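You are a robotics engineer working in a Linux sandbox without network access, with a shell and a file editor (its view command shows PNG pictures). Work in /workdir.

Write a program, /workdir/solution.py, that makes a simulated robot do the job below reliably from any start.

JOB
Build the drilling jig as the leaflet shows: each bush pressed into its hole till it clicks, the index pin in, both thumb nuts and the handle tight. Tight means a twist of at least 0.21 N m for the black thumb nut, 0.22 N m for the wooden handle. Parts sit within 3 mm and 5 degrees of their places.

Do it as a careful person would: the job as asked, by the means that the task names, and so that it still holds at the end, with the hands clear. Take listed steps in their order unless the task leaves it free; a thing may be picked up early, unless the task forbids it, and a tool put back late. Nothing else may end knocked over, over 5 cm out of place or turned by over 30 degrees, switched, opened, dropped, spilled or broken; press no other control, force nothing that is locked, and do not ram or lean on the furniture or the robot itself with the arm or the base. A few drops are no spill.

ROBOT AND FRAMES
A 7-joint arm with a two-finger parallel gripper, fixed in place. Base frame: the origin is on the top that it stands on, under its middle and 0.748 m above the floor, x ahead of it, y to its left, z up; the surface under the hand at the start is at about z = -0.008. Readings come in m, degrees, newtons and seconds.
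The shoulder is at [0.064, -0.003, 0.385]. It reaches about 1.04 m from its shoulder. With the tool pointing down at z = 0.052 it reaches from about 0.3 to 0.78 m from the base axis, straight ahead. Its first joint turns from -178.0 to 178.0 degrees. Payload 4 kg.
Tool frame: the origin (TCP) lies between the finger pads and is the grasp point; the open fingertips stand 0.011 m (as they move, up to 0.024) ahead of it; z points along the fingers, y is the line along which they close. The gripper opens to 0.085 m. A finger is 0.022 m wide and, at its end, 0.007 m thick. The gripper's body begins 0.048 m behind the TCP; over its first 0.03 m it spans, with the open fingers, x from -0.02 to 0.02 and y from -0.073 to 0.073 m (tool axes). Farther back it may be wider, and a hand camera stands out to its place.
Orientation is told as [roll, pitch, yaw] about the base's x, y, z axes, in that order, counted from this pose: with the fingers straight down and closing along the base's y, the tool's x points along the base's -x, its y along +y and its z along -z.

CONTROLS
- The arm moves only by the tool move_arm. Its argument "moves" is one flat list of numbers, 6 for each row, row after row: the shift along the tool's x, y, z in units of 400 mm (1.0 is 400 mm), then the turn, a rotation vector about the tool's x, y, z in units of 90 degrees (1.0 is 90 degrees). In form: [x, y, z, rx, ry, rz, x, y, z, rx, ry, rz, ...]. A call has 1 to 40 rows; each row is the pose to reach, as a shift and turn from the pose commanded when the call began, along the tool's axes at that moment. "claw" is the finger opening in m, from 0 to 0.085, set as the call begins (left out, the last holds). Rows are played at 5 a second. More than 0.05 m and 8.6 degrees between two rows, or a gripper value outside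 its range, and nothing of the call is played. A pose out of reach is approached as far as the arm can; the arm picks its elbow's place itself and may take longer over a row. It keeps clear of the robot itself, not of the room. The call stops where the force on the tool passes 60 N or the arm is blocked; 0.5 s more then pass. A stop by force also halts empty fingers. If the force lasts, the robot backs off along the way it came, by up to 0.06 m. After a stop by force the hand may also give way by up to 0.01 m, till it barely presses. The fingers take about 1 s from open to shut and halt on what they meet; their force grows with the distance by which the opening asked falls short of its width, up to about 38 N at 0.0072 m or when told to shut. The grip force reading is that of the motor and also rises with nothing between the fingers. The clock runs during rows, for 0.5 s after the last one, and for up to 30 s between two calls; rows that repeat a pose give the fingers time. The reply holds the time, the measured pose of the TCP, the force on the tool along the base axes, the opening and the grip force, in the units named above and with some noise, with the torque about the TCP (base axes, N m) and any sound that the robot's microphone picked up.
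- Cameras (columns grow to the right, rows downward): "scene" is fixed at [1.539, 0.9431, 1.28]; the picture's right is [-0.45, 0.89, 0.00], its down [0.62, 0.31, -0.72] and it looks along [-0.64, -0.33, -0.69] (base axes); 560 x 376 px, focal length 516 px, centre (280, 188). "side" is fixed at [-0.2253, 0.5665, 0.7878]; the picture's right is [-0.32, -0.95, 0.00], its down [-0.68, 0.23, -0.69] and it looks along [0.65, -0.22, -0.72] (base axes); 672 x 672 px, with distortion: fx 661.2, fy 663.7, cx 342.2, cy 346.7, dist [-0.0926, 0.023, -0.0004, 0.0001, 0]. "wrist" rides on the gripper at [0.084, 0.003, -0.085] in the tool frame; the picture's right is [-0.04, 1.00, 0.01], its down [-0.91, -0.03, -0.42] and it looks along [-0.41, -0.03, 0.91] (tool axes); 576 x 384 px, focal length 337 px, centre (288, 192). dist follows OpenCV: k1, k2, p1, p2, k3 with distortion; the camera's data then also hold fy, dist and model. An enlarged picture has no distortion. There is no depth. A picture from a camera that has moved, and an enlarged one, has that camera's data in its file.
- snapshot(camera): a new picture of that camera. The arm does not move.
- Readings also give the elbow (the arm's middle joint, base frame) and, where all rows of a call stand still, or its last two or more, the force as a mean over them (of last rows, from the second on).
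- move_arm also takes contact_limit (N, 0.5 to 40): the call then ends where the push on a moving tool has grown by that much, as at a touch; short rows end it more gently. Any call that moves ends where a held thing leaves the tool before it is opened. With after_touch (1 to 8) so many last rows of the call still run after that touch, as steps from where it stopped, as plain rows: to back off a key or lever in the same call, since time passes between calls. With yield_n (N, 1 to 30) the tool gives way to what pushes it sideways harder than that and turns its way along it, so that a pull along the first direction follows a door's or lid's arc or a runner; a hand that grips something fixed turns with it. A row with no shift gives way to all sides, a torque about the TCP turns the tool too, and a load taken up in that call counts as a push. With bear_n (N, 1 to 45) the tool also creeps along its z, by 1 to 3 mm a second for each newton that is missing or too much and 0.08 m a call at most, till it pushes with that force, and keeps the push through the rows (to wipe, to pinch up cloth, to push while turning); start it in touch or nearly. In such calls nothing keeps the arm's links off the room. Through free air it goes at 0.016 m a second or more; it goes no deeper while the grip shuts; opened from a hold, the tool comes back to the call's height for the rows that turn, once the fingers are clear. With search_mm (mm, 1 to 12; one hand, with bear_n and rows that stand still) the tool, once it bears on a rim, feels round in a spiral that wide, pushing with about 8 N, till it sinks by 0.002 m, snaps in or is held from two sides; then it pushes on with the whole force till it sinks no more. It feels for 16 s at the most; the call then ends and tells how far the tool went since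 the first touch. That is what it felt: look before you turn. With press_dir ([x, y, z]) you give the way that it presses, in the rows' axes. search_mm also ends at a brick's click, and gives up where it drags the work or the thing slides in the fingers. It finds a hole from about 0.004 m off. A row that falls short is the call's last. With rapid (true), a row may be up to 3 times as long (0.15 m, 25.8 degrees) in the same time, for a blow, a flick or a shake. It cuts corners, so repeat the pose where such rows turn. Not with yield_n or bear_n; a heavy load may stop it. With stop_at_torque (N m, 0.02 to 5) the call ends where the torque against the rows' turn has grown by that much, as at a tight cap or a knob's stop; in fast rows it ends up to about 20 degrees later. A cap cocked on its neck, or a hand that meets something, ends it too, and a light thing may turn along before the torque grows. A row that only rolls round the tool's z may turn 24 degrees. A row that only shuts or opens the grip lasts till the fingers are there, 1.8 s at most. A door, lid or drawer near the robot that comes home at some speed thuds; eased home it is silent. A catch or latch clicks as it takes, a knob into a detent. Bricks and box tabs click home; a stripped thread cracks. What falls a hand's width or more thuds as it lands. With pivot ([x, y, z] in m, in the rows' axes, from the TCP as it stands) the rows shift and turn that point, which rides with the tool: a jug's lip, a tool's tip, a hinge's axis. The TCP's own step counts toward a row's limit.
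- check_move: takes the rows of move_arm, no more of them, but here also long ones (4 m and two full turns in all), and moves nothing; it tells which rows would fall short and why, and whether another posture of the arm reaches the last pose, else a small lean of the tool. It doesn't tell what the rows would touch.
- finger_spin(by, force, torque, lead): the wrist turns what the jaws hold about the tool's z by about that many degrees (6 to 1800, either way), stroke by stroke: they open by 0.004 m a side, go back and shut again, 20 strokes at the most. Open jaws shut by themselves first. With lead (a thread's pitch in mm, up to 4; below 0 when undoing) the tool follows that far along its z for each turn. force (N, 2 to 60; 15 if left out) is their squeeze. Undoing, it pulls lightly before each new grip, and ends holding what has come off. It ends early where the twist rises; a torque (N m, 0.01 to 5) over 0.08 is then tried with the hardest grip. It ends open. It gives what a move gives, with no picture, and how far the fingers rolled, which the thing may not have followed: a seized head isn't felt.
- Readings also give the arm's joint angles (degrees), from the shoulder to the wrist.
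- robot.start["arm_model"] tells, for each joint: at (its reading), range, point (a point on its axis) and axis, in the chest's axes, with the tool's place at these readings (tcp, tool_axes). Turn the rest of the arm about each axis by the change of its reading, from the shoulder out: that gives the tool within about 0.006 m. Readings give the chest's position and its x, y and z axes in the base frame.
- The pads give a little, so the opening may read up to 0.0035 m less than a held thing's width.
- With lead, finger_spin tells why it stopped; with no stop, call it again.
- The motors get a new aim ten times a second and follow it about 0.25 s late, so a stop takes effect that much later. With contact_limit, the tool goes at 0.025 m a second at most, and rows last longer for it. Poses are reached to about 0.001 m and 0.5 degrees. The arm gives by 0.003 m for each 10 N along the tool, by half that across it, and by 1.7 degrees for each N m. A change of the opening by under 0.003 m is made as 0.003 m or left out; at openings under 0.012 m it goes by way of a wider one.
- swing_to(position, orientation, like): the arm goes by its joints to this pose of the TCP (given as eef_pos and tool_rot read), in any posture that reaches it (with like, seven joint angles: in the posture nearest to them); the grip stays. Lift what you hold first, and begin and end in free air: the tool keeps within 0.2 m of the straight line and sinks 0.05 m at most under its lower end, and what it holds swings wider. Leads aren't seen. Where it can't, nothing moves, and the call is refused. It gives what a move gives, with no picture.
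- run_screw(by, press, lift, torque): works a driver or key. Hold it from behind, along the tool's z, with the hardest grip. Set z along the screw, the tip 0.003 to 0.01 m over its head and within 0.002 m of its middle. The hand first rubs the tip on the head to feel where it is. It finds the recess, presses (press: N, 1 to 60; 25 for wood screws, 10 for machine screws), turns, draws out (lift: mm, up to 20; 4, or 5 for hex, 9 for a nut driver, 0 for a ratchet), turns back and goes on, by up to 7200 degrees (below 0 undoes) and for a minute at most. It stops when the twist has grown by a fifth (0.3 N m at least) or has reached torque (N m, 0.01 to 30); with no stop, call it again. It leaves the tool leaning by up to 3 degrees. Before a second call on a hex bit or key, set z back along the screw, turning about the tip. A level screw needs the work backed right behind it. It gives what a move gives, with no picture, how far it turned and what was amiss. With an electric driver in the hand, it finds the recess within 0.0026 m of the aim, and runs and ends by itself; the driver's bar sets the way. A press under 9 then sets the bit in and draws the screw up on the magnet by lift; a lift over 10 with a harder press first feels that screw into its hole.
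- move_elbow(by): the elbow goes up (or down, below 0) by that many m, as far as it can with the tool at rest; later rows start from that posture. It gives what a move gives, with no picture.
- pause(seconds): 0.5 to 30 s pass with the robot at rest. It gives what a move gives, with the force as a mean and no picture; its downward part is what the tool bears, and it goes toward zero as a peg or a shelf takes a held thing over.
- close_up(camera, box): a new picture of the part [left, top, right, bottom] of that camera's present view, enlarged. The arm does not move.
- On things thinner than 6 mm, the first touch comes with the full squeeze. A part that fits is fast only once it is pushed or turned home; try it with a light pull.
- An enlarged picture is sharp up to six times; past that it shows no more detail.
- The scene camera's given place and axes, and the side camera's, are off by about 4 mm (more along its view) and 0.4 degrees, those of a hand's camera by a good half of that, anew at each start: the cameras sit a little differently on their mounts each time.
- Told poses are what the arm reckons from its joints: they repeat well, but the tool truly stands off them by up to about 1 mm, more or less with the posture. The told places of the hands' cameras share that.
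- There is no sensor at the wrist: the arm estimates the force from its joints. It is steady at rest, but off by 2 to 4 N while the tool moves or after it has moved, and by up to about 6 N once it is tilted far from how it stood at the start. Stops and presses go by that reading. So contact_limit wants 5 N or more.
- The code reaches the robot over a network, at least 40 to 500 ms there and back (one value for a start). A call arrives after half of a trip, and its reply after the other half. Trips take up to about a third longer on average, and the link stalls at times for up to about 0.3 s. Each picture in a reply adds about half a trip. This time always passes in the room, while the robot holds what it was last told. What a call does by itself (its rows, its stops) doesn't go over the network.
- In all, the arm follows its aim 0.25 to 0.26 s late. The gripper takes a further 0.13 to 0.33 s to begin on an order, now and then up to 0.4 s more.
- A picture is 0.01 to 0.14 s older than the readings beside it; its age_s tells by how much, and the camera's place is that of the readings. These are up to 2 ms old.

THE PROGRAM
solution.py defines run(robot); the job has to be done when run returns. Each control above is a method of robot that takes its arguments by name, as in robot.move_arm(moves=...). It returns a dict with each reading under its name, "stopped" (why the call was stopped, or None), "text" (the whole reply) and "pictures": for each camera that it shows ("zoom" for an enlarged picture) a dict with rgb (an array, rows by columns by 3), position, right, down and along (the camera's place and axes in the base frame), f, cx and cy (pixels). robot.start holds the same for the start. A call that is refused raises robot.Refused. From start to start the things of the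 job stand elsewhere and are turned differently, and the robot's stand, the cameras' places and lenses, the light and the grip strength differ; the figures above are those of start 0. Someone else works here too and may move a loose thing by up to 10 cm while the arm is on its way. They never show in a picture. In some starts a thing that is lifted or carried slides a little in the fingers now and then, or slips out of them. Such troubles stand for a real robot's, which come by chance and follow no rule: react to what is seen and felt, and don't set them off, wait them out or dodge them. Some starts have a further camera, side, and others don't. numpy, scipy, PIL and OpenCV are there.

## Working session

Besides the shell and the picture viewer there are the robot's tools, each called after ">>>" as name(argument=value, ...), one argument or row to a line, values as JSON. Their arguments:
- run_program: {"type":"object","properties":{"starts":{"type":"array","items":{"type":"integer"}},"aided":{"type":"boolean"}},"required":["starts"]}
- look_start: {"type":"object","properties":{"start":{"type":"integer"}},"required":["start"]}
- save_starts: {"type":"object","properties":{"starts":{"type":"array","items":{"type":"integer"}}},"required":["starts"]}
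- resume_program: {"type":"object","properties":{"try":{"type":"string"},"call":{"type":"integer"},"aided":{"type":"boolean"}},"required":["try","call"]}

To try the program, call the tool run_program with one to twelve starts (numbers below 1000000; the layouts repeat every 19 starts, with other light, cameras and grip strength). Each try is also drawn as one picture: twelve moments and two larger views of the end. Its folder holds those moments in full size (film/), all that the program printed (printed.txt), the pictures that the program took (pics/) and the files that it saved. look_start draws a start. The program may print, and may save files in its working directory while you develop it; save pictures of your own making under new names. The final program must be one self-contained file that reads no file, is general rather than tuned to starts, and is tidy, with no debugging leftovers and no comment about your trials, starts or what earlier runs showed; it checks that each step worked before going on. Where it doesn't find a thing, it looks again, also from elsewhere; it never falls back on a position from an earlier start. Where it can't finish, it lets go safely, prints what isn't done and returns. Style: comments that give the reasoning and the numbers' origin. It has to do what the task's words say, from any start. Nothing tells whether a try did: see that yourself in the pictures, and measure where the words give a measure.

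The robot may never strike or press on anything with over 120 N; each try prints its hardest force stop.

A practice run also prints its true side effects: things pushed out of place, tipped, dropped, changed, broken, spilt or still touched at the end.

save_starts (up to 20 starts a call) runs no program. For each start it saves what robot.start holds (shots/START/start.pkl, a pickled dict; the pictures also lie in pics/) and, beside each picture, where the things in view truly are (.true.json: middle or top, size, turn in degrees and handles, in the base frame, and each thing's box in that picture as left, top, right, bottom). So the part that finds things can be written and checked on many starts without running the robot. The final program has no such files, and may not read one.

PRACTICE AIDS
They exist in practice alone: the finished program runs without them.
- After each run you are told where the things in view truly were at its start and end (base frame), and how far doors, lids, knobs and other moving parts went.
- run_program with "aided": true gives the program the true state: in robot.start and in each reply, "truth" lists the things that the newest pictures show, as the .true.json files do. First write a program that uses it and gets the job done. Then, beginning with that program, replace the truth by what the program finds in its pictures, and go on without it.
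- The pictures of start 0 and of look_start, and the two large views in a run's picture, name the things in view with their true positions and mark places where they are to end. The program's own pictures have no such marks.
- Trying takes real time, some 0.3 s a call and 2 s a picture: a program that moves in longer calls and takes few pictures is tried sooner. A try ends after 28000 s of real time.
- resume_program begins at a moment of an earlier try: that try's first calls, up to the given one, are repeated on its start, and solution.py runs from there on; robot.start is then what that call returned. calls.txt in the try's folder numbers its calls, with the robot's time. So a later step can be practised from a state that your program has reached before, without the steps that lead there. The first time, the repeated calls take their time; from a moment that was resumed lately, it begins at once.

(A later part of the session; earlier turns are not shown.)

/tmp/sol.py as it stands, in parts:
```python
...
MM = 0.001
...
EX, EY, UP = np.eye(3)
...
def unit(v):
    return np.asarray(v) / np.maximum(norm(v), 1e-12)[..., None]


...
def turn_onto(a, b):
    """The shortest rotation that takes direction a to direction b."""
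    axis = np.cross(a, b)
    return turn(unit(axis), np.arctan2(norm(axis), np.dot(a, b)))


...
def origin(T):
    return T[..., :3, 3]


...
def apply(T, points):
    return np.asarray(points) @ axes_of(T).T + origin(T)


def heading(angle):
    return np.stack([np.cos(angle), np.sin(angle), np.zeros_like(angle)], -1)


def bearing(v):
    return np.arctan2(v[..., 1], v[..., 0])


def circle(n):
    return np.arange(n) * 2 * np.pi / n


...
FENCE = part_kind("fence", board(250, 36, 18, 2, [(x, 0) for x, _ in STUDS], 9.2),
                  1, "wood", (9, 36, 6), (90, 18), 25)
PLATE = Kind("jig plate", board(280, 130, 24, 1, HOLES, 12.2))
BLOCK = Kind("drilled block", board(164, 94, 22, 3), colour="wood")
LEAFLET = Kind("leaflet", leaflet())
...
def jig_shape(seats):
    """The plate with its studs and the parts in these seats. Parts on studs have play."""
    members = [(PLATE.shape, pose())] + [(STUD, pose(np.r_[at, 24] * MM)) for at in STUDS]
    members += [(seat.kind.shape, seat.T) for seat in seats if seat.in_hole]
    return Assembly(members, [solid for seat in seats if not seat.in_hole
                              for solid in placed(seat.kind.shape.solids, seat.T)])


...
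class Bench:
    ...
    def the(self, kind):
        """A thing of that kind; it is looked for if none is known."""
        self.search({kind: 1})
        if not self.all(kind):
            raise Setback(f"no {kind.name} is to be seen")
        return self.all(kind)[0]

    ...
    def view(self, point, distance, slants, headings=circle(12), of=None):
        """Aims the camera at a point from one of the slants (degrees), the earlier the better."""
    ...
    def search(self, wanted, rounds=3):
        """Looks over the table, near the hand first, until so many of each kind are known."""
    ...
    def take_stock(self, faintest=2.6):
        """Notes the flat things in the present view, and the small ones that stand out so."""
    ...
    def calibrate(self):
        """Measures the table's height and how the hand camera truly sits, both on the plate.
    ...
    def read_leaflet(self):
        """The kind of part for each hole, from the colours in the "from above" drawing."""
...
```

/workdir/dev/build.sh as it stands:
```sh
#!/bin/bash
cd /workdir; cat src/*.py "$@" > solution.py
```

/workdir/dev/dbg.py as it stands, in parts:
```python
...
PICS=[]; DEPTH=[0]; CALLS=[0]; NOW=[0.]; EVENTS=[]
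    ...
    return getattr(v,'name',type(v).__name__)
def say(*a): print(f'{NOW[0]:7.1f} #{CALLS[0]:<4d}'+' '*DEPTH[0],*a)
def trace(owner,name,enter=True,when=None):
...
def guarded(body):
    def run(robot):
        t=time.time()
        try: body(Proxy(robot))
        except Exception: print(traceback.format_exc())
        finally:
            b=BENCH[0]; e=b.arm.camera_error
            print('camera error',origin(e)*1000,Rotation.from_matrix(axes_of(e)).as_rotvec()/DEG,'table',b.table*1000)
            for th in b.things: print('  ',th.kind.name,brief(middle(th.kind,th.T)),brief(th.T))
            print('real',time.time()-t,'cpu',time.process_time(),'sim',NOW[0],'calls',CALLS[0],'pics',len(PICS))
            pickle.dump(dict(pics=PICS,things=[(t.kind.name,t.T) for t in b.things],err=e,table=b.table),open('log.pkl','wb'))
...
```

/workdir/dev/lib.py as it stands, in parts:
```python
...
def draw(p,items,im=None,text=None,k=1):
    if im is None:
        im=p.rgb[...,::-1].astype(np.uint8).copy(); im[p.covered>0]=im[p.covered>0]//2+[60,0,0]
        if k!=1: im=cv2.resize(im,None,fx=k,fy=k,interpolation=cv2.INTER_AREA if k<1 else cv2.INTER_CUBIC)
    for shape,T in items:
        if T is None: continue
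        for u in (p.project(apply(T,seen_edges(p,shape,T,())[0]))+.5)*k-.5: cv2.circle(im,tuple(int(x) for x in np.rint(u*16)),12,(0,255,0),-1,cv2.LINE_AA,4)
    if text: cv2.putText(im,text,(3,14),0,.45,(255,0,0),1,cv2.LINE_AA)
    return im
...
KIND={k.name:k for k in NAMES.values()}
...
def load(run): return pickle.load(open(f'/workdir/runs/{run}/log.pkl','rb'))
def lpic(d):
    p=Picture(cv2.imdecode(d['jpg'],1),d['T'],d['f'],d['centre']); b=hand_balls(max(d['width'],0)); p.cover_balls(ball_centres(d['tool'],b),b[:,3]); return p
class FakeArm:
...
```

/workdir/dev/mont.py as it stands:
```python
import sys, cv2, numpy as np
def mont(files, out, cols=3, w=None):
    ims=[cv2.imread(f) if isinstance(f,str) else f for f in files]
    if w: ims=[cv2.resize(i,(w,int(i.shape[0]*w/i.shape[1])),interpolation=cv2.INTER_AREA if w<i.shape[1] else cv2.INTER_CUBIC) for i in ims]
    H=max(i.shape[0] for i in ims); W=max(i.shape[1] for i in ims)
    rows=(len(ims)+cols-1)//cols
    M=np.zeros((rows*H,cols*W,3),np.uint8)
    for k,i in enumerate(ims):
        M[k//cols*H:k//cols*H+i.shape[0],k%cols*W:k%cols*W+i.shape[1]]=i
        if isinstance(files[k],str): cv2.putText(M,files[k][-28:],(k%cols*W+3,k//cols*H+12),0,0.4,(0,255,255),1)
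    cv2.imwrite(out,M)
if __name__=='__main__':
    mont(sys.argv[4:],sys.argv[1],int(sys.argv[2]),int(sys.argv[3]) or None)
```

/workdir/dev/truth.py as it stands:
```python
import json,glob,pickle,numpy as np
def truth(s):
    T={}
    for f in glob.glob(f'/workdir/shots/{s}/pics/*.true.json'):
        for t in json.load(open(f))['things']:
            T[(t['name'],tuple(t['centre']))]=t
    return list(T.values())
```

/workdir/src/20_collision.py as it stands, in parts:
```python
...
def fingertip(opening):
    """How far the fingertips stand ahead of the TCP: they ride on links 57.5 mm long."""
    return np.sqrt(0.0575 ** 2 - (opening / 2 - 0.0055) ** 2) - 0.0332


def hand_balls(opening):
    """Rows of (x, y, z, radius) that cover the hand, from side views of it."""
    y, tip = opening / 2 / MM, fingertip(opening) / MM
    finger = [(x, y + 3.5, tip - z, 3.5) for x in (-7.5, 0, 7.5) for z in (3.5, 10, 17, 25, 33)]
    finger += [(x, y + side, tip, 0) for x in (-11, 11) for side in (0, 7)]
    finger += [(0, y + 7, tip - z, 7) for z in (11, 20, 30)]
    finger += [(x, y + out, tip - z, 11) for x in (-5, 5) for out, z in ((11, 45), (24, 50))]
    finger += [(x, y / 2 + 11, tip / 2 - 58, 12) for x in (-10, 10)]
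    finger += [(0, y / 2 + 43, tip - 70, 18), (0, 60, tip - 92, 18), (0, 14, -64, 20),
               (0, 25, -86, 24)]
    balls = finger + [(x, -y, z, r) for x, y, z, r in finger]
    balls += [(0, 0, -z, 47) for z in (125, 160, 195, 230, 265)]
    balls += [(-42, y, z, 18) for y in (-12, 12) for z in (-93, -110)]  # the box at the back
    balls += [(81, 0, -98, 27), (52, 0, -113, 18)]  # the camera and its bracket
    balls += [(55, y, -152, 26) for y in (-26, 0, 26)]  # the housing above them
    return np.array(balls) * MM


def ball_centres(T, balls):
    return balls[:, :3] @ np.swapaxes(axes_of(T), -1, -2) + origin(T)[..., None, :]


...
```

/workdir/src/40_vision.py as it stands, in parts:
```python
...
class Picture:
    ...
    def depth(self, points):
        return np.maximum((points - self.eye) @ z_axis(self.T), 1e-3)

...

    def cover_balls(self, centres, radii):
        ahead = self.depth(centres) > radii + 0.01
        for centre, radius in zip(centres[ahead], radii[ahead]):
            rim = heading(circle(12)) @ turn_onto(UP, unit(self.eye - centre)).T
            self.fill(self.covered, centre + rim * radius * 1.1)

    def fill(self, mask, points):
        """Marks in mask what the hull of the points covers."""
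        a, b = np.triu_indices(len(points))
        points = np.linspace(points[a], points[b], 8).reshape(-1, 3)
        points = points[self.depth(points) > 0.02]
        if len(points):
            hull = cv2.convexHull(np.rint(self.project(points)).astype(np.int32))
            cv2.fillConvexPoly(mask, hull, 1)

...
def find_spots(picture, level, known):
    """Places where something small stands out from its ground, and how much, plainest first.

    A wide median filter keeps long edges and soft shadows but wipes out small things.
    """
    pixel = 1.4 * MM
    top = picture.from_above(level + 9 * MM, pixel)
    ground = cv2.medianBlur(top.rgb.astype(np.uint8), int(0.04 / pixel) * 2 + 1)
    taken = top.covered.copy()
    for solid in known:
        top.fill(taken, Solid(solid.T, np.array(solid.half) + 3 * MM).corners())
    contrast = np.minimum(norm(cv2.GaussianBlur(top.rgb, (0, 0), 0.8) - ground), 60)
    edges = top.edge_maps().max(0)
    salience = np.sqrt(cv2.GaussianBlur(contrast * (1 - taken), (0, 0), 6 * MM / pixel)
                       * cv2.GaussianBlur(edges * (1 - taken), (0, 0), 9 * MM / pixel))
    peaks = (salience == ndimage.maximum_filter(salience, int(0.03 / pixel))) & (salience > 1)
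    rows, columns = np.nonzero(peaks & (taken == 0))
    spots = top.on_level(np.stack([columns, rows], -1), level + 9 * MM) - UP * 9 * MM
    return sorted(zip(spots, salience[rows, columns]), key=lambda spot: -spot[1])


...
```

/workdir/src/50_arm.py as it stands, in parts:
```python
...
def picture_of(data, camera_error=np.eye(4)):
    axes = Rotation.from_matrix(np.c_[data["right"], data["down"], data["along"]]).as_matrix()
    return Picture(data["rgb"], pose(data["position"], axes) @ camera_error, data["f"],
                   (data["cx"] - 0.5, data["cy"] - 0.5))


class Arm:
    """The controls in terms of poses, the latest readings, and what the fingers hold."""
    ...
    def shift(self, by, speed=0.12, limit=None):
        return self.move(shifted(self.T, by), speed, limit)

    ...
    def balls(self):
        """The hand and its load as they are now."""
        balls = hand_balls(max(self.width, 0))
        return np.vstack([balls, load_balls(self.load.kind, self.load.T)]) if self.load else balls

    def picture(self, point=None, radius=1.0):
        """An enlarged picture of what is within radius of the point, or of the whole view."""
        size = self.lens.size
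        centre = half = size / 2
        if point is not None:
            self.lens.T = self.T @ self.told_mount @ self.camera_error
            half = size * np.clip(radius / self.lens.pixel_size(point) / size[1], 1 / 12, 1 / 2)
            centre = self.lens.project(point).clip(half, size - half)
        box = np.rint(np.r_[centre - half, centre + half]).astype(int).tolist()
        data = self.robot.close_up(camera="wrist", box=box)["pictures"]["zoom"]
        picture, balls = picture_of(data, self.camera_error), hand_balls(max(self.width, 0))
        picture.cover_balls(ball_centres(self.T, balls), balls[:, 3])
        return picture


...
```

View /workdir/view/a.png

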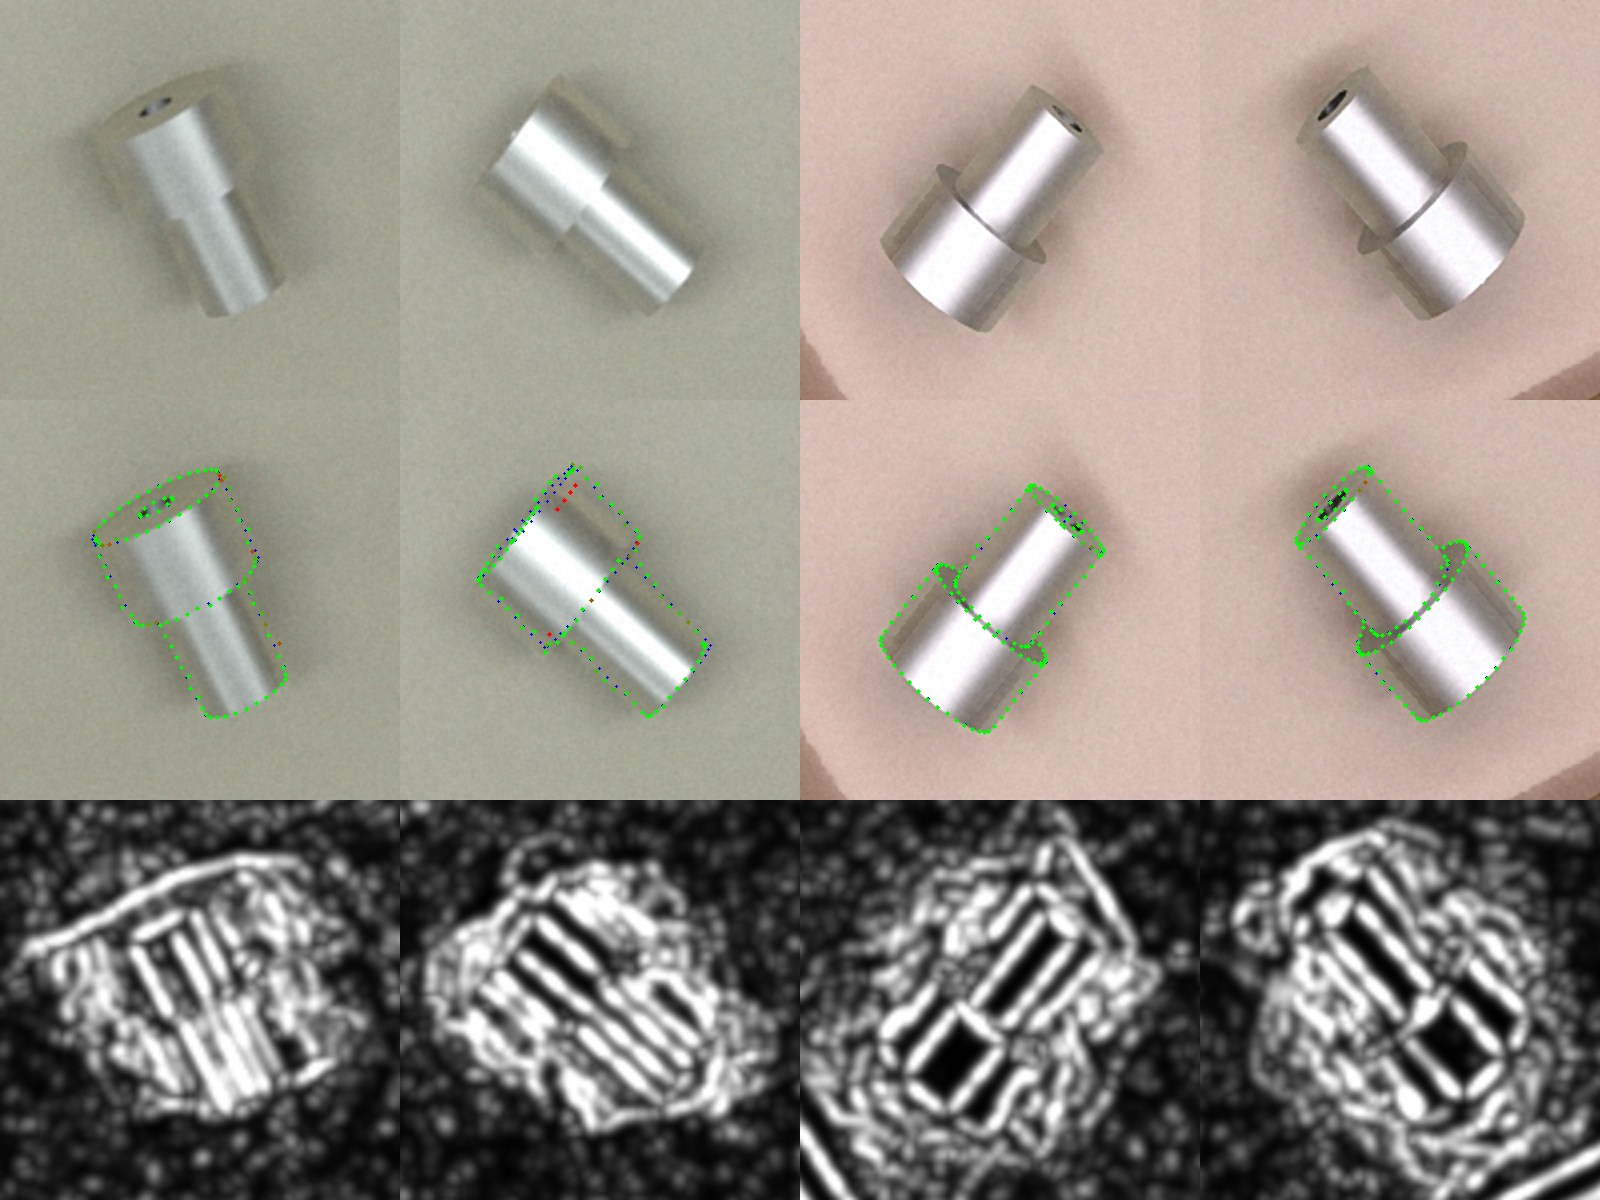

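View /workdir/view/b.png

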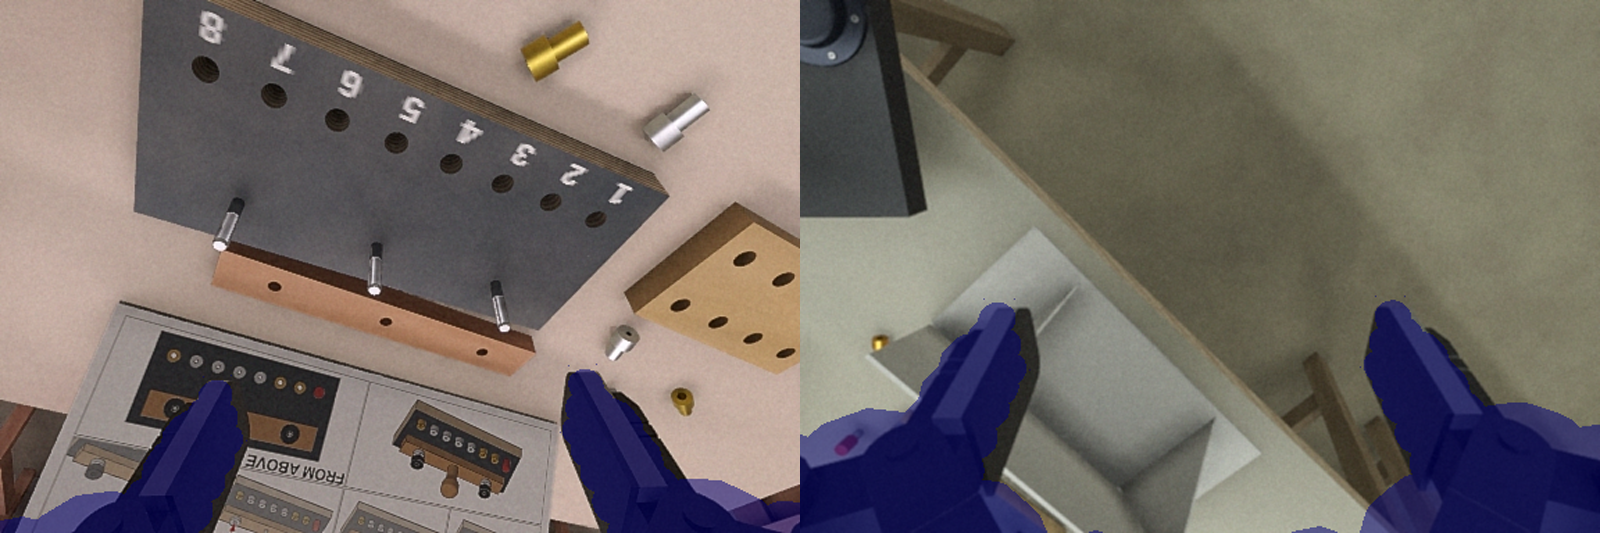

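```bash
cd /workdir && python - <<'E'
s=open('src/40_vision.py').read()
a=s.index('    def cover_balls'); b=s.index('    def fill(')
s=s[:a]+'''    def cover_hand(self, T, opening):
        for side in (-1, 1):
            self.fill(self.covered, apply(T, finger_corners(opening) * [1, side, 1]))
        balls = hand_balls(opening)
        for centre, radius in zip(ball_centres(T, balls), balls[:, 3]):
            if 10 * MM < radius < self.depth(centre) - 10 * MM:
                rim = heading(circle(12)) @ turn_onto(UP, unit(self.eye - centre)).T
                self.fill(self.covered, centre + rim * radius * 1.1)

'''+s[b:]
s=s.replace("taken = top.covered.copy()","taken = cv2.dilate(top.covered, np.ones((11, 11), np.uint8))")
open('src/40_vision.py','w').write(s)
s=open('src/20_collision.py').read()
s=s.replace('''def hand_balls(opening):''','''def finger_corners(opening):
    """The corners of the finger on the +y side: of its pad, and of the rib behind that."""
    corners = [*itertools.product((-11, 11), (0, 7.5), (0, -38)),
               *itertools.product((-7.5, 7.5), (14.5,), (-7, -40))]
    return np.array(corners) * MM + [0, opening / 2, fingertip(opening)]


def hand_balls(opening):''')
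s=s.replace("    finger += [(x, y + side, tip, 0) for x in (-11, 11) for side in (0, 7)]\n","    finger += [(*corner, 0) for corner in finger_corners(opening) / MM]\n")
open('src/20_collision.py','w').write(s)
s=open('src/50_arm.py').read()
s=s.replace('''        picture, balls = picture_of(data, self.camera_error), hand_balls(max(self.width, 0))
        picture.cover_balls(ball_centres(self.T, balls), balls[:, 3])
''','''        picture = picture_of(data, self.camera_error)
        picture.cover_hand(self.T, self.width)
''').replace("hand_balls(max(self.width, 0))","hand_balls(self.width)")
open('src/50_arm.py','w').write(s)
s=open('dev/lib.py').read()
s=s.replace("b=hand_balls(max(d['width'],0)); p.cover_balls(ball_centres(d['tool'],b),b[:,3])","p.cover_hand(d['tool'],d['width'])")
open('dev/lib.py','w').write(s)
s=open('dev/dbg.py').read()
s=s.replace("def say(*a): print(f'{NOW[0]:7.1f} #{CALLS[0]:<4d}'+' '*DEPTH[0],*a)","LOGF=io.StringIO()\ndef say(*a): _print(f'{NOW[0]:7.1f} #{CALLS[0]:<4d}'+' '*DEPTH[0],*a,file=LOGF)\nimport builtins; _print=builtins.print\ndef print(*a): _print(f'#{CALLS[0]}',*a); say('PRINT',*a)")
s=s.replace("print('camera error'","say('camera error'").replace("print('  ',th.kind","say('  ',th.kind").replace("print('real',time.time()-t,'cpu',time.process_time(),'sim',NOW[0],'calls',CALLS[0],'pics',len(PICS))","print('real',round(time.time()-t),'cpu',round(time.process_time()),'pics',len(PICS)); open('log.txt','w').write(LOGF.getvalue())")
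open('dev/dbg.py','w').write(s)
E
cat > dev/t_data.py <<'E'
def note_part(self,spot): self.arm.picture(spot+UP*12*MM,50*MM)
Bench.note_part=note_part
def close_look(b,p): b.arm.picture(p,50*MM)
def body(robot):
    arm=Arm(robot); b=Bench(arm); rng=np.random.default_rng(int(arm.T[0,3]*1e4))
    arm.shift(UP*max(0,0.38-arm.T[2,3]))
    b.search({LEAFLET:1,PLATE:1,FENCE:1,BLOCK:1},1)
    b.calibrate()
    try: print([k.name[0] for k in b.read_leaflet()])
    except Setback as e: print(e)
    c=origin(b.the(PLATE).T)
    for a in circle(5):
        with suppress(Setback):
            b.view(c+heading(a)*.2,.42,(20,30,10,-15)); b.take_stock(2.2)
    T=robot.start['truth']; T=T['things'] if isinstance(T,dict) and 'things' in T else T
    if isinstance(T,dict): T=sum((v['things'] if isinstance(v,dict) else v for v in T.values()),[])
    P=sorted({tuple(t['centre']) for t in T if max(t['size'])<.1},key=lambda p:bearing(np.array(p)-c))
    for p in P:
        with suppress(Setback):
            p=np.r_[np.array(p[:2])+rng.normal(0,.002,2),b.table+12*MM]
            b.view(p,.22,(35,25,15)); close_look(b,p); b.arm.picture()
run=guarded(body)
E
dev/build.sh dev/dbg.py dev/t_data.py; python -c "import solution"
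```

```text
(no output)
```

>>> run_program(
  starts=[2,3,4,6,11,12,1005,1006],
  aided=true,
)

```text
start 2: the program ran to its end; ended at 156 s after 130 calls; force stops 0; side effects: none; picture: runs/011_start2/film.png
truly, at the start (base frame, m): jig plate middle [0.171, -0.552, 0.028], turned -46.0 degrees; red index pin middle [-0.198, -0.35, 0.017], turned 152.0 degrees; beech fence middle [0.309, -0.525, 0.006], turned -43.0 degrees; aluminium spacer middle [0.491, -0.577, 0.001], turned 42.0 degrees; aluminium spacer middle [0.032, -0.592, 0.001], turned 87.0 degrees; gold drill bush middle [0.073, -0.331, 0.006], turned -64.0 degrees; gold drill bush middle [-0.008, -0.57, 0.006], turned -74.0 degrees; silver drill bush middle [0.073, -0.645, 0.006], turned 76.0 degrees; silver drill bush middle [0.194, -0.399, 0.006], turned 29.0 degrees; silver drill bush middle [0.027, -0.258, 0.006], turned 1.0 degrees; silver drill bush middle [0.152, -0.336, 0.006], turned -120.0 degrees; gold drill bush middle [-0.045, -0.61, 0.006], turned -34.0 degrees; black thumb nut middle [0.317, -0.756, 0.006], turned -26.0 degrees; black thumb nut middle [0.161, -0.712, 0.006], turned 161.0 degrees; wooden handle middle [0.39, -0.729, 0.015], turned -108.0 degrees; drilled block middle [-0.033, -0.399, 0.008], turned -46.0 degrees
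truly, at the end (base frame, m): jig plate middle [0.171, -0.552, 0.028], turned -46.0 degrees; red index pin middle [-0.198, -0.35, 0.017], turned 152.0 degrees; beech fence middle [0.309, -0.525, 0.006], turned -43.0 degrees; aluminium spacer middle [0.491, -0.577, 0.001], turned 42.0 degrees; aluminium spacer middle [0.032, -0.592, 0.001], turned 87.0 degrees; gold drill bush middle [0.073, -0.331, 0.006], turned -64.0 degrees; gold drill bush middle [-0.008, -0.57, 0.006], turned -74.0 degrees; silver drill bush middle [0.073, -0.645, 0.006], turned 76.0 degrees; silver drill bush middle [0.194, -0.399, 0.006], turned 29.0 degrees; silver drill bush middle [0.027, -0.258, 0.006], turned 1.0 degrees; silver drill bush middle [0.152, -0.336, 0.006], turned -120.0 degrees; gold drill bush middle [-0.045, -0.61, 0.006], turned -34.0 degrees; black thumb nut middle [0.317, -0.756, 0.006], turned -26.0 degrees; black thumb nut middle [0.161, -0.712, 0.006], turned 161.0 degrees; wooden handle middle [0.39, -0.729, 0.015], turned -108.0 degrees; drilled block middle [-0.033, -0.399, 0.008], turned -46.0 degrees
#26 ['i', 'g', 'g', 's', 's', 's', 's', 'g']
#130 real 91 cpu 11 pics 85

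start 3: the program ran to its end; ended at 178 s after 152 calls; force stops 0; side effects: none; picture: runs/011_start3/film.png
truly, at the start (base frame, m): jig plate middle [0.364, -0.152, 0.022], turned -173.0 degrees; red index pin middle [0.509, -0.295, 0.011], turned 144.0 degrees; beech fence middle [0.337, -0.262, 0.0], turned 3.0 degrees; aluminium spacer middle [0.074, -0.354, -0.005], turned -6.0 degrees; aluminium spacer middle [0.117, -0.198, -0.005], turned 141.0 degrees; gold drill bush middle [0.778, -0.041, 0.0], turned -51.0 degrees; gold drill bush middle [0.755, -0.096, 0.0], turned 80.0 degrees; silver drill bush middle [0.527, -0.027, 0.0], turned 165.0 degrees; silver drill bush middle [0.401, -0.03, 0.0], turned 154.0 degrees; silver drill bush middle [0.397, 0.037, 0.0], turned -128.0 degrees; silver drill bush middle [0.671, 0.041, 0.0], turned 120.0 degrees; gold drill bush middle [0.583, -0.216, 0.0], turned -8.0 degrees; black thumb nut middle [0.112, -0.439, 0.0], turned 84.0 degrees; black thumb nut middle [0.151, -0.104, 0.0], turned 41.0 degrees; wooden handle middle [0.029, -0.272, 0.008], turned -92.0 degrees; leaflet middle [0.393, -0.436, 0.123], turned -176.0 degrees
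truly, at the end (base frame, m): jig plate middle [0.364, -0.152, 0.022], turned -173.0 degrees; red index pin middle [0.509, -0.295, 0.011], turned 144.0 degrees; beech fence middle [0.337, -0.262, 0.0], turned 3.0 degrees; aluminium spacer middle [0.074, -0.354, -0.005], turned -6.0 degrees; aluminium spacer middle [0.117, -0.198, -0.005], turned 141.0 degrees; gold drill bush middle [0.778, -0.041, 0.0], turned -51.0 degrees; gold drill bush middle [0.755, -0.096, 0.0], turned 80.0 degrees; silver drill bush middle [0.527, -0.027, 0.0], turned 165.0 degrees; silver drill bush middle [0.401, -0.03, 0.0], turned 154.0 degrees; silver drill bush middle [0.397, 0.037, 0.0], turned -128.0 degrees; silver drill bush middle [0.671, 0.041, 0.0], turned 120.0 degrees; gold drill bush middle [0.583, -0.216, 0.0], turned -8.0 degrees; black thumb nut middle [0.112, -0.439, 0.0], turned 84.0 degrees; black thumb nut middle [0.151, -0.104, 0.0], turned 41.0 degrees; wooden handle middle [0.029, -0.272, 0.008], turned -92.0 degrees; drilled block middle [0.623, -0.104, 0.002], turned -176.0 degrees
#36 the leaflet could not be read
#152 real 105 cpu 13 pics 99

start 4: the program ran to its end; ended at 153 s after 139 calls; force stops 0; side effects: none; picture: runs/011_start4/film.png
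truly, at the start (base frame, m): jig plate middle [0.55, 0.131, 0.023], turned -135.0 degrees; red index pin middle [0.521, 0.385, 0.012], turned -156.0 degrees; beech fence middle [0.628, 0.056, 0.001], turned -139.0 degrees; aluminium spacer middle [0.247, -0.147, -0.004], turned -72.0 degrees; aluminium spacer middle [0.344, 0.018, -0.004], turned -3.0 degrees; gold drill bush middle [0.731, 0.507, 0.001], turned 116.0 degrees; gold drill bush middle [0.365, 0.154, 0.001], turned -24.0 degrees; silver drill bush middle [0.754, 0.206, 0.001], turned 107.0 degrees; silver drill bush middle [0.856, 0.28, 0.001], turned -53.0 degrees; silver drill bush middle [0.515, 0.243, 0.001], turned -131.0 degrees; silver drill bush middle [0.921, 0.317, 0.001], turned 5.0 degrees; gold drill bush middle [0.525, 0.477, 0.001], turned 134.0 degrees; black thumb nut middle [0.506, -0.088, 0.001], turned 175.0 degrees; black thumb nut middle [0.468, -0.165, 0.001], turned 85.0 degrees; wooden handle middle [0.414, -0.06, 0.01], turned -104.0 degrees; leaflet middle [0.727, -0.059, 0.124], turned -134.0 degrees
truly, at the end (base frame, m): jig plate middle [0.55, 0.131, 0.023], turned -135.0 degrees; red index pin middle [0.521, 0.385, 0.012], turned -156.0 degrees; beech fence middle [0.628, 0.056, 0.001], turned -139.0 degrees; aluminium spacer middle [0.247, -0.147, -0.004], turned -72.0 degrees; aluminium spacer middle [0.344, 0.018, -0.004], turned -3.0 degrees; gold drill bush middle [0.731, 0.507, 0.001], turned 116.0 degrees; gold drill bush middle [0.365, 0.154, 0.001], turned -24.0 degrees; silver drill bush middle [0.754, 0.206, 0.001], turned 107.0 degrees; silver drill bush middle [0.856, 0.28, 0.001], turned -53.0 degrees; silver drill bush middle [0.515, 0.243,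 0.001], turned -131.0 degrees; silver drill bush middle [0.921, 0.317, 0.001], turned 5.0 degrees; gold drill bush middle [0.525, 0.477, 0.001], turned 134.0 degrees; black thumb nut middle [0.506, -0.088, 0.001], turned 175.0 degrees; black thumb nut middle [0.468, -0.165, 0.001], turned 85.0 degrees; wooden handle middle [0.414, -0.06, 0.01], turned -104.0 degrees; drilled block middle [0.691, 0.348, 0.003], turned -134.0 degrees
#32 ['i', 'g', 'g', 's', 's', 's', 's', 'g']
#139 real 89 cpu 9 pics 87

start 6: the program ran to its end; ended at 147 s after 142 calls; force stops 0; side effects: none; picture: runs/011_start6/film.png
truly, at the start (base frame, m): jig plate middle [0.495, 0.086, 0.023], turned 42.0 degrees; red index pin middle [0.199, -0.008, 0.012], turned -150.0 degrees; beech fence middle [0.462, 0.21, 0.001], turned 42.0 degrees; aluminium spacer middle [0.79, 0.218, -0.004], turned 128.0 degrees; aluminium spacer middle [0.687, 0.153, -0.004], turned 31.0 degrees; gold drill bush middle [0.594, -0.185, 0.001], turned -112.0 degrees; gold drill bush middle [0.203, -0.232, 0.001], turned 158.0 degrees; silver drill bush middle [0.3, -0.021, 0.001], turned -83.0 degrees; silver drill bush middle [0.424, -0.298, 0.001], turned -7.0 degrees; silver drill bush middle [0.59, -0.06, 0.001], turned 72.0 degrees; silver drill bush middle [0.327, 0.124, 0.001], turned -7.0 degrees; gold drill bush middle [0.284, -0.252, 0.001], turned -174.0 degrees; black thumb nut middle [0.577, 0.01, 0.001], turned 80.0 degrees; black thumb nut middle [0.638, -0.035, 0.001], turned 27.0 degrees; wooden handle middle [0.72, 0.347, 0.01], turned -29.0 degrees; drilled block middle [0.353, -0.13, 0.003], turned 47.0 degrees
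truly, at the end (base frame, m): jig plate middle [0.495, 0.086, 0.023], turned 42.0 degrees; red index pin middle [0.199, -0.008, 0.012], turned -150.0 degrees; beech fence middle [0.462, 0.21, 0.001], turned 42.0 degrees; aluminium spacer middle [0.79, 0.218, -0.004], turned 128.0 degrees; aluminium spacer middle [0.687, 0.153, -0.004], turned 31.0 degrees; gold drill bush middle [0.594, -0.185, 0.001], turned -112.0 degrees; gold drill bush middle [0.203, -0.232, 0.001], turned 158.0 degrees; silver drill bush middle [0.3, -0.021, 0.001], turned -83.0 degrees; silver drill bush middle [0.424, -0.298, 0.001], turned -7.0 degrees; silver drill bush middle [0.59, -0.06, 0.001], turned 72.0 degrees; silver drill bush middle [0.327, 0.124, 0.001], turned -7.0 degrees; gold drill bush middle [0.284, -0.252, 0.001], turned -174.0 degrees; black thumb nut middle [0.577, 0.01, 0.001], turned 80.0 degrees; black thumb nut middle [0.638, -0.035, 0.001], turned 27.0 degrees; wooden handle middle [0.72, 0.347, 0.01], turned -29.0 degrees; leaflet middle [0.277, 0.277, 0.125], turned 46.0 degrees
#29 ['i', 'g', 'g', 's', 's', 's', 's', 'g']
#142 real 91 cpu 11 pics 97

start 11: the program ran to its end; ended at 139 s after 121 calls; force stops 0; side effects: none; picture: runs/011_start11/film.png
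truly, at the start (base frame, m): jig plate middle [0.138, -0.556, 0.03], turned 126.0 degrees; red index pin middle [-0.131, -0.365, 0.019], turned 149.0 degrees; beech fence middle [0.268, -0.339, 0.008], turned -38.0 degrees; aluminium spacer middle [0.222, -0.404, 0.003], turned -27.0 degrees; aluminium spacer middle [0.358, -0.652, 0.003], turned 59.0 degrees; gold drill bush middle [-0.081, -0.555, 0.008], turned -119.0 degrees; gold drill bush middle [0.058, -0.255, 0.008], turned -56.0 degrees; silver drill bush middle [0.096, -0.186, 0.008], turned -161.0 degrees; silver drill bush middle [-0.024, -0.163, 0.008], turned 11.0 degrees; silver drill bush middle [0.138, -0.312, 0.008], turned 166.0 degrees; silver drill bush middle [-0.134, -0.263, 0.008], turned 178.0 degrees; gold drill bush middle [0.044, -0.155, 0.008], turned -20.0 degrees; black thumb nut middle [0.455, -0.523, 0.008], turned -72.0 degrees; black thumb nut middle [0.533, -0.604, 0.008], turned -124.0 degrees; wooden handle middle [0.28, -0.437, 0.017], turned -42.0 degrees; leaflet middle [0.329, -0.183, 0.132], turned -40.0 degrees
truly, at the end (base frame, m): jig plate middle [0.138, -0.556, 0.03], turned 126.0 degrees; red index pin middle [-0.131, -0.365, 0.019], turned 149.0 degrees; beech fence middle [0.268, -0.339, 0.008], turned -38.0 degrees; aluminium spacer middle [0.222, -0.404, 0.003], turned -27.0 degrees; aluminium spacer middle [0.358, -0.652, 0.003], turned 59.0 degrees; gold drill bush middle [-0.081, -0.555, 0.008], turned -119.0 degrees; gold drill bush middle [0.058, -0.255, 0.008], turned -56.0 degrees; silver drill bush middle [0.096, -0.186, 0.008], turned -161.0 degrees; silver drill bush middle [-0.024, -0.163, 0.008], turned 11.0 degrees; silver drill bush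 middle [0.138, -0.312, 0.008], turned 166.0 degrees; silver drill bush middle [-0.134, -0.263, 0.008], turned 178.0 degrees; gold drill bush middle [0.044, -0.155, 0.008], turned -20.0 degrees; black thumb nut middle [0.455, -0.523, 0.008], turned -72.0 degrees; black thumb nut middle [0.533, -0.604, 0.008], turned -124.0 degrees; wooden handle middle [0.28, -0.437, 0.017], turned -42.0 degrees; drilled block middle [-0.004, -0.317, 0.01], turned -39.0 degrees
#31 ['i', 'g', 'g', 's', 's', 's', 's', 'g']
#121 real 84 cpu 9 pics 78

start 12: the program ran to its end; ended at 169 s after 117 calls; force stops 0; side effects: none; picture: runs/011_start12/film.png
truly, at the start (base frame, m): jig plate middle [0.714, 0.16, 0.03], turned -39.0 degrees; red index pin middle [0.621, 0.062, 0.019], turned 41.0 degrees; beech fence middle [0.429, 0.264, 0.008], turned 55.0 degrees; aluminium spacer middle [0.544, 0.37, 0.003], turned -62.0 degrees; aluminium spacer middle [0.91, 0.334, 0.003], turned 3.0 degrees; gold drill bush middle [0.294, -0.049, 0.008], turned 33.0 degrees; gold drill bush middle [0.5, -0.132, 0.008], turned -69.0 degrees; silver drill bush middle [0.27, 0.05, 0.008], turned -2.0 degrees; silver drill bush middle [0.316, 0.079, 0.008], turned -156.0 degrees; silver drill bush middle [0.528, 0.064, 0.008], turned 142.0 degrees; silver drill bush middle [0.56, -0.108, 0.008], turned -23.0 degrees; gold drill bush middle [0.42, 0.146, 0.008], turned -112.0 degrees; black thumb nut middle [0.52, 0.172, 0.008], turned 69.0 degrees; black thumb nut middle [0.703, 0.383, 0.008], turned -132.0 degrees; wooden handle middle [0.823, 0.358, 0.017], turned 14.0 degrees; leaflet middle [0.364, 0.41, 0.132], turned 50.0 degrees
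truly, at the end (base frame, m): jig plate middle [0.714, 0.16, 0.03], turned -39.0 degrees; red index pin middle [0.621, 0.062, 0.019], turned 41.0 degrees; beech fence middle [0.429, 0.264, 0.008], turned 55.0 degrees; aluminium spacer middle [0.544, 0.37, 0.003], turned -62.0 degrees; aluminium spacer middle [0.91, 0.334, 0.003], turned 3.0 degrees; gold drill bush middle [0.294, -0.049, 0.008], turned 33.0 degrees; gold drill bush middle [0.5, -0.132, 0.008], turned -69.0 degrees; silver drill bush middle [0.27, 0.05, 0.008], turned -2.0 degrees; silver drill bush middle [0.316, 0.079, 0.008], turned -156.0 degrees; silver drill bush middle [0.528, 0.064, 0.008], turned 142.0 degrees; silver drill bush middle [0.56, -0.108, 0.008], turned -23.0 degrees; gold drill bush middle [0.42, 0.146, 0.008], turned -112.0 degrees; black thumb nut middle [0.52, 0.172, 0.008], turned 69.0 degrees; black thumb nut middle [0.703, 0.383, 0.008], turned -132.0 degrees; wooden handle middle [0.823, 0.358, 0.017], turned 14.0 degrees; leaflet middle [0.364, 0.41, 0.132], turned 50.0 degrees
#28 ['i', 'g', 'g', 's', 's', 's', 's', 'g']
#117 real 91 cpu 8 pics 74

start 1005: the program ran to its end; ended at 150 s after 133 calls; force stops 0; side effects: none; picture: runs/011_start1005/film.png
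truly, at the start (base frame, m): jig plate middle [0.511, 0.24, 0.031], turned -14.0 degrees; red index pin middle [0.199, 0.394, 0.02], turned 79.0 degrees; beech fence middle [0.438, 0.369, 0.009], turned 168.0 degrees; aluminium spacer middle [0.805, 0.314, 0.004], turned -86.0 degrees; aluminium spacer middle [0.594, 0.433, 0.004], turned -39.0 degrees; gold drill bush middle [0.399, 0.057, 0.009], turned 21.0 degrees; gold drill bush middle [0.313, 0.168, 0.009], turned 96.0 degrees; silver drill bush middle [0.338, 0.281, 0.009], turned -96.0 degrees; silver drill bush middle [0.234, 0.013, 0.009], turned 79.0 degrees; silver drill bush middle [0.12, 0.4, 0.009], turned -21.0 degrees; silver drill bush middle [0.252, 0.34, 0.009], turned -44.0 degrees; gold drill bush middle [0.323, 0.23, 0.009], turned 168.0 degrees; black thumb nut middle [0.653, 0.02, 0.009], turned 171.0 degrees; black thumb nut middle [0.564, 0.105, 0.009], turned -13.0 degrees; wooden handle middle [0.757, 0.155, 0.018], turned 116.0 degrees
truly, at the end (base frame, m): jig plate middle [0.511, 0.24, 0.031], turned -14.0 degrees; red index pin middle [0.199, 0.394, 0.02], turned 79.0 degrees; beech fence middle [0.438, 0.369, 0.009], turned 168.0 degrees; aluminium spacer middle [0.805, 0.314, 0.004], turned -86.0 degrees; aluminium spacer middle [0.594, 0.433, 0.004], turned -39.0 degrees; gold drill bush middle [0.399, 0.057, 0.009], turned 21.0 degrees; gold drill bush middle [0.313, 0.168, 0.009], turned 96.0 degrees; silver drill bush middle [0.338, 0.281, 0.009], turned -96.0 degrees; silver drill bush middle [0.234, 0.013, 0.009], turned 79.0 degrees; silver drill bush middle [0.12, 0.4, 0.009], turned -21.0 degrees; silver drill bush middle [0.252, 0.34, 0.009], turned -44.0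 degrees; gold drill bush middle [0.323, 0.23, 0.009], turned 168.0 degrees; black thumb nut middle [0.653, 0.02, 0.009], turned 171.0 degrees; black thumb nut middle [0.564, 0.105, 0.009], turned -13.0 degrees; wooden handle middle [0.757, 0.155, 0.018], turned 116.0 degrees; drilled block middle [0.166, 0.21, 0.011], turned -167.0 degrees
#32 ['i', 'g', 'g', 's', 's', 's', 's', 'g']
#133 real 90 cpu 11 pics 89

start 1006: the program ran to its end; ended at 64 s after 28 calls; force stops 0; side effects: none; picture: runs/011_start1006/film.png
truly, at the start (base frame, m): jig plate middle [0.551, 0.151, 0.026], turned 43.0 degrees; red index pin middle [0.44, 0.029, 0.015], turned -148.0 degrees; beech fence middle [0.47, 0.254, 0.004], turned -144.0 degrees; aluminium spacer middle [0.575, -0.054, -0.001], turned -100.0 degrees; aluminium spacer middle [0.66, 0.467, -0.001], turned 19.0 degrees; gold drill bush middle [0.51, -0.017, 0.004], turned -110.0 degrees; gold drill bush middle [0.678, 0.11, 0.004], turned -172.0 degrees; silver drill bush middle [0.399, -0.21, 0.004], turned -138.0 degrees; silver drill bush middle [0.529, -0.131, 0.004], turned 148.0 degrees; silver drill bush middle [0.597, -0.185, 0.004], turned 171.0 degrees; silver drill bush middle [0.239, -0.052, 0.004], turned 73.0 degrees; gold drill bush middle [0.309, 0.088, 0.004], turned -11.0 degrees; black thumb nut middle [0.666, 0.278, 0.004], turned 134.0 degrees; black thumb nut middle [0.705, 0.412, 0.004], turned -22.0 degrees; wooden handle middle [0.74, 0.326, 0.013], turned 17.0 degrees; drilled block middle [0.356, -0.086, 0.042], turned -23.0 degrees
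truly, at the end (base frame, m): jig plate middle [0.551, 0.151, 0.026], turned 43.0 degrees; red index pin middle [0.44, 0.029, 0.015], turned -148.0 degrees; beech fence middle [0.47, 0.254, 0.004], turned -144.0 degrees; aluminium spacer middle [0.575, -0.054, -0.001], turned -100.0 degrees; aluminium spacer middle [0.66, 0.467, -0.001], turned 19.0 degrees; gold drill bush middle [0.51, -0.017, 0.004], turned -110.0 degrees; gold drill bush middle [0.678, 0.11, 0.004], turned -172.0 degrees; silver drill bush middle [0.399, -0.21, 0.004], turned -138.0 degrees; silver drill bush middle [0.529, -0.131, 0.004], turned 148.0 degrees; silver drill bush middle [0.597, -0.185, 0.004], turned 171.0 degrees; silver drill bush middle [0.239, -0.052, 0.004], turned 73.0 degrees; gold drill bush middle [0.309, 0.088, 0.004], turned -11.0 degrees; black thumb nut middle [0.666, 0.278, 0.004], turned 134.0 degrees; black thumb nut middle [0.705, 0.412, 0.004], turned -22.0 degrees; wooden handle middle [0.74, 0.326, 0.013], turned 17.0 degrees; leaflet middle [0.376, 0.362, 0.128], turned 41.0 degrees
#28 Traceback (most recent call last):
  File "solution.py", line 1294, in run
    try: body(Proxy(robot))
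         ~~~~^^^^^^^^^^^^^^
  File "solution.py", line 1310, in body
    b.calibrate()
    ~~~~~~~~~~~^^
  File "solution.py", line 1256, in g
    try: r=f(*a,**k)
           ~^^^^^^^^
  File "solution.py", line 1198, in calibrate
    raise Setback("the views of the plate do not agree")
<run_path>.Setback: the views of the plate do not agree

#28 real 32 cpu 4 pics 6
```

```bash
cd /workdir; wc -l src/*; grep -h "camera error" runs/011*/log.txt; grep -E "find_flat|!!|move_arm" runs/011_start1006/log.txt | cut -c1-180;  grep -E "find_flat|!!" runs/011_start3/log.txt | cut -c1-180 | head -30
cat > dev/show.py <<'E'
"""show.py run[:i,j,k|who] ... : logged pictures with what the program believed"""
import sys; sys.path.insert(0,'/workdir/dev')
from lib import *
ims=[]
for a in sys.argv[1:]:
    run,sel=a.split(':'); L=load(run); P=L['pics']
    idx=[]
    for s in sel.split(','):
        if s[0]=='#': lo,hi=map(int,s[1:].split('-')); idx+=[i for i,d in enumerate(P) if lo<=d['call']<=hi]
        elif s[0].isdigit(): r=list(map(int,s.split('-'))); idx+=range(r[0],r[-1]+1)
        else: idx+=[i for i,d in enumerate(P) if d['who']==s]
    for i in idx:
        d=P[i]; p=lpic(d); n=P[min(i+1,len(P)-1)]
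        items=[(jig_shape([]) if k=='jig plate' else KIND[k].shape,T) for k,T in n['things']]
        if d['load']: l=n['load'] or d['load']; items.append((KIND[l[0]].shape,d['tool']@l[1]))
        ims.append(draw(p,[] if os.environ.get('BARE') else items,text=f"{run} {i} #{d['call']} {d['who']}"))
mont(ims,'/workdir/view/a.png',min(len(ims),3 if len(ims)<10 else 4),None if len(ims)<10 else 480)
E
python - <<'E'
s=open('/workdir/dev/lib.py').read()
s=s.replace("im[p.covered>0]=im[p.covered>0]//2+[60,0,0]","cv2.drawContours(im,cv2.findContours(p.covered,cv2.RETR_LIST,cv2.CHAIN_APPROX_NONE)[0],-1,(255,80,0),1)")
open('/workdir/dev/lib.py','w').write(s)
E
python dev/show.py 011_start1006:0-5 011_start3:read_leaflet
```

```text
  151 src/10_geometry.py
  191 src/20_collision.py
  221 src/30_shapes.py
   25 src/35_grips.py
  328 src/40_vision.py
  119 src/50_arm.py
  185 src/60_bench.py
 1220 total
  148.9 #133  camera error [-2.32  0.86  0.02] [-0.1   0.18  0.25] table -0.6815474958737598
   63.3 #28   camera error [0. 0. 0.] [0. 0. 0.] table -4.387656086672097
  138.8 #121  camera error [-2.89 -2.12  0.56] [-0.22 -0.03 -0.16] table -1.9685674210075215
  168.0 #117  camera error [-0.06 -2.97  3.43] [ 0.1   0.02 -0.02] table -0.9494054383125012
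  155.2 #130  camera error [-1.72  2.09  0.73] [-0.27 -0.06  0.06] table -3.3555140875931517
  177.0 #152  camera error [0.41 1.92 4.36] [-0.06 -0.27 -0.22] table -9.549405438312508
  152.4 #139  camera error [-2.16 -0.71  6.03] [-0.35  0.07 -0.12] table -8.674602812901833
  145.9 #142  camera error [-0.69  0.84  5.53] [-0.26  0.01  0.06] table -8.036352085016741
    6.5 #5    find_flat(pic0, leaflet, Flat, 0, arr(70, 2, 2), -) = ([ 464.  -114.5   -4.2] t0.0 y157.0, 0.609, 0.8373) [0.6s]
    6.5 #5    find_flat(pic0, jig plate, Assembly, 0, arr(70, 2, 2), -) = ([551.6 154.2  -2.9] t0.0 y43.4, 0.9356, 1) [0.5s]
    6.5 #5    find_flat(pic0, fence, Flat, 0, arr(70, 2, 2), -) = ([469.6 256.1  -2.6] t0.0 y-143.4, 0.9961, 0.9554) [0.4s]
    6.5 #5    find_flat(pic0, drilled block, Flat, 0, arr(70, 2, 2), -) = ([361.4 -74.7  42. ] t90.0 y-112.5, 1, 1) [0.4s]
   11.6 #7    find_flat(pic1, leaflet, Flat, 0, arr(70, 2, 2), -) = ([438.2 292.9  -2. ] t0.0 y41.4, 0.9748, 0.716) [0.7s]
   23.8 #11       . move_arm {'contact_limit': 6.0} [552.  154.9  43.7] F [-0.6, 1.0, 0.9] Tz 0.24 w 0.0 stopped in row 21: the force on the tool changed by as much as was ask 
   63.3 #28   !! calibrate the views of the plate do not agree
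    5.0 #5    find_flat(pic0, leaflet, Flat, 0, arr(70, 2, 2), -) = ([ 380.7 -341.1    5.8] t0.0 y-175.8, 0.8515, 0.8964) [0.7s]
    5.0 #5    find_flat(pic0, jig plate, Assembly, 0, arr(70, 2, 2), -) = ([ 360.7 -151.1   -3.1] t0.0 y-173.3, 0.8885, 0.6108) [0.7s]
    5.0 #5    find_flat(pic0, fence, Flat, 0, arr(70, 2, 2), -) = ([ 297.2 -366.6    0.5] t0.0 y-175.7, 0.9324, 0.2624) [0.5s]
    5.0 #5    find_flat(pic0, drilled block, Flat, 0, arr(70, 2, 2), -) = ([ 257.1 -392.1   44.1] t90.0 y94.7, 0.7128, 0.5797) [0.4s]
   14.3 #8    find_flat(pic1, drilled block, Flat, 0, arr(70, 2, 2), -) = ([ 642.9 -588.8   47. ] t90.0 y-70.8, 0.7844, 0.8392) [0.5s]
   21.2 #11   find_flat(pic2, fence, Flat, 0, arr(70, 2, 2), -) = ([ 332.7 -265.3   -8. ] t0.0 y-177.0, 0.9903, 0.9583) [0.8s]
   79.2 #36   !! read_leaflet the leaflet could not be read
  123.1 #103  find_flat(pic67, fence, Flat, -0.009549, arr(70, 2, 2), -) = ([ 336.8 -262.7  -10. ] t0.0 y-176.8, 0.9823, 1) [0.6s]
  177.0 #152  !! view the arm cannot get there
```

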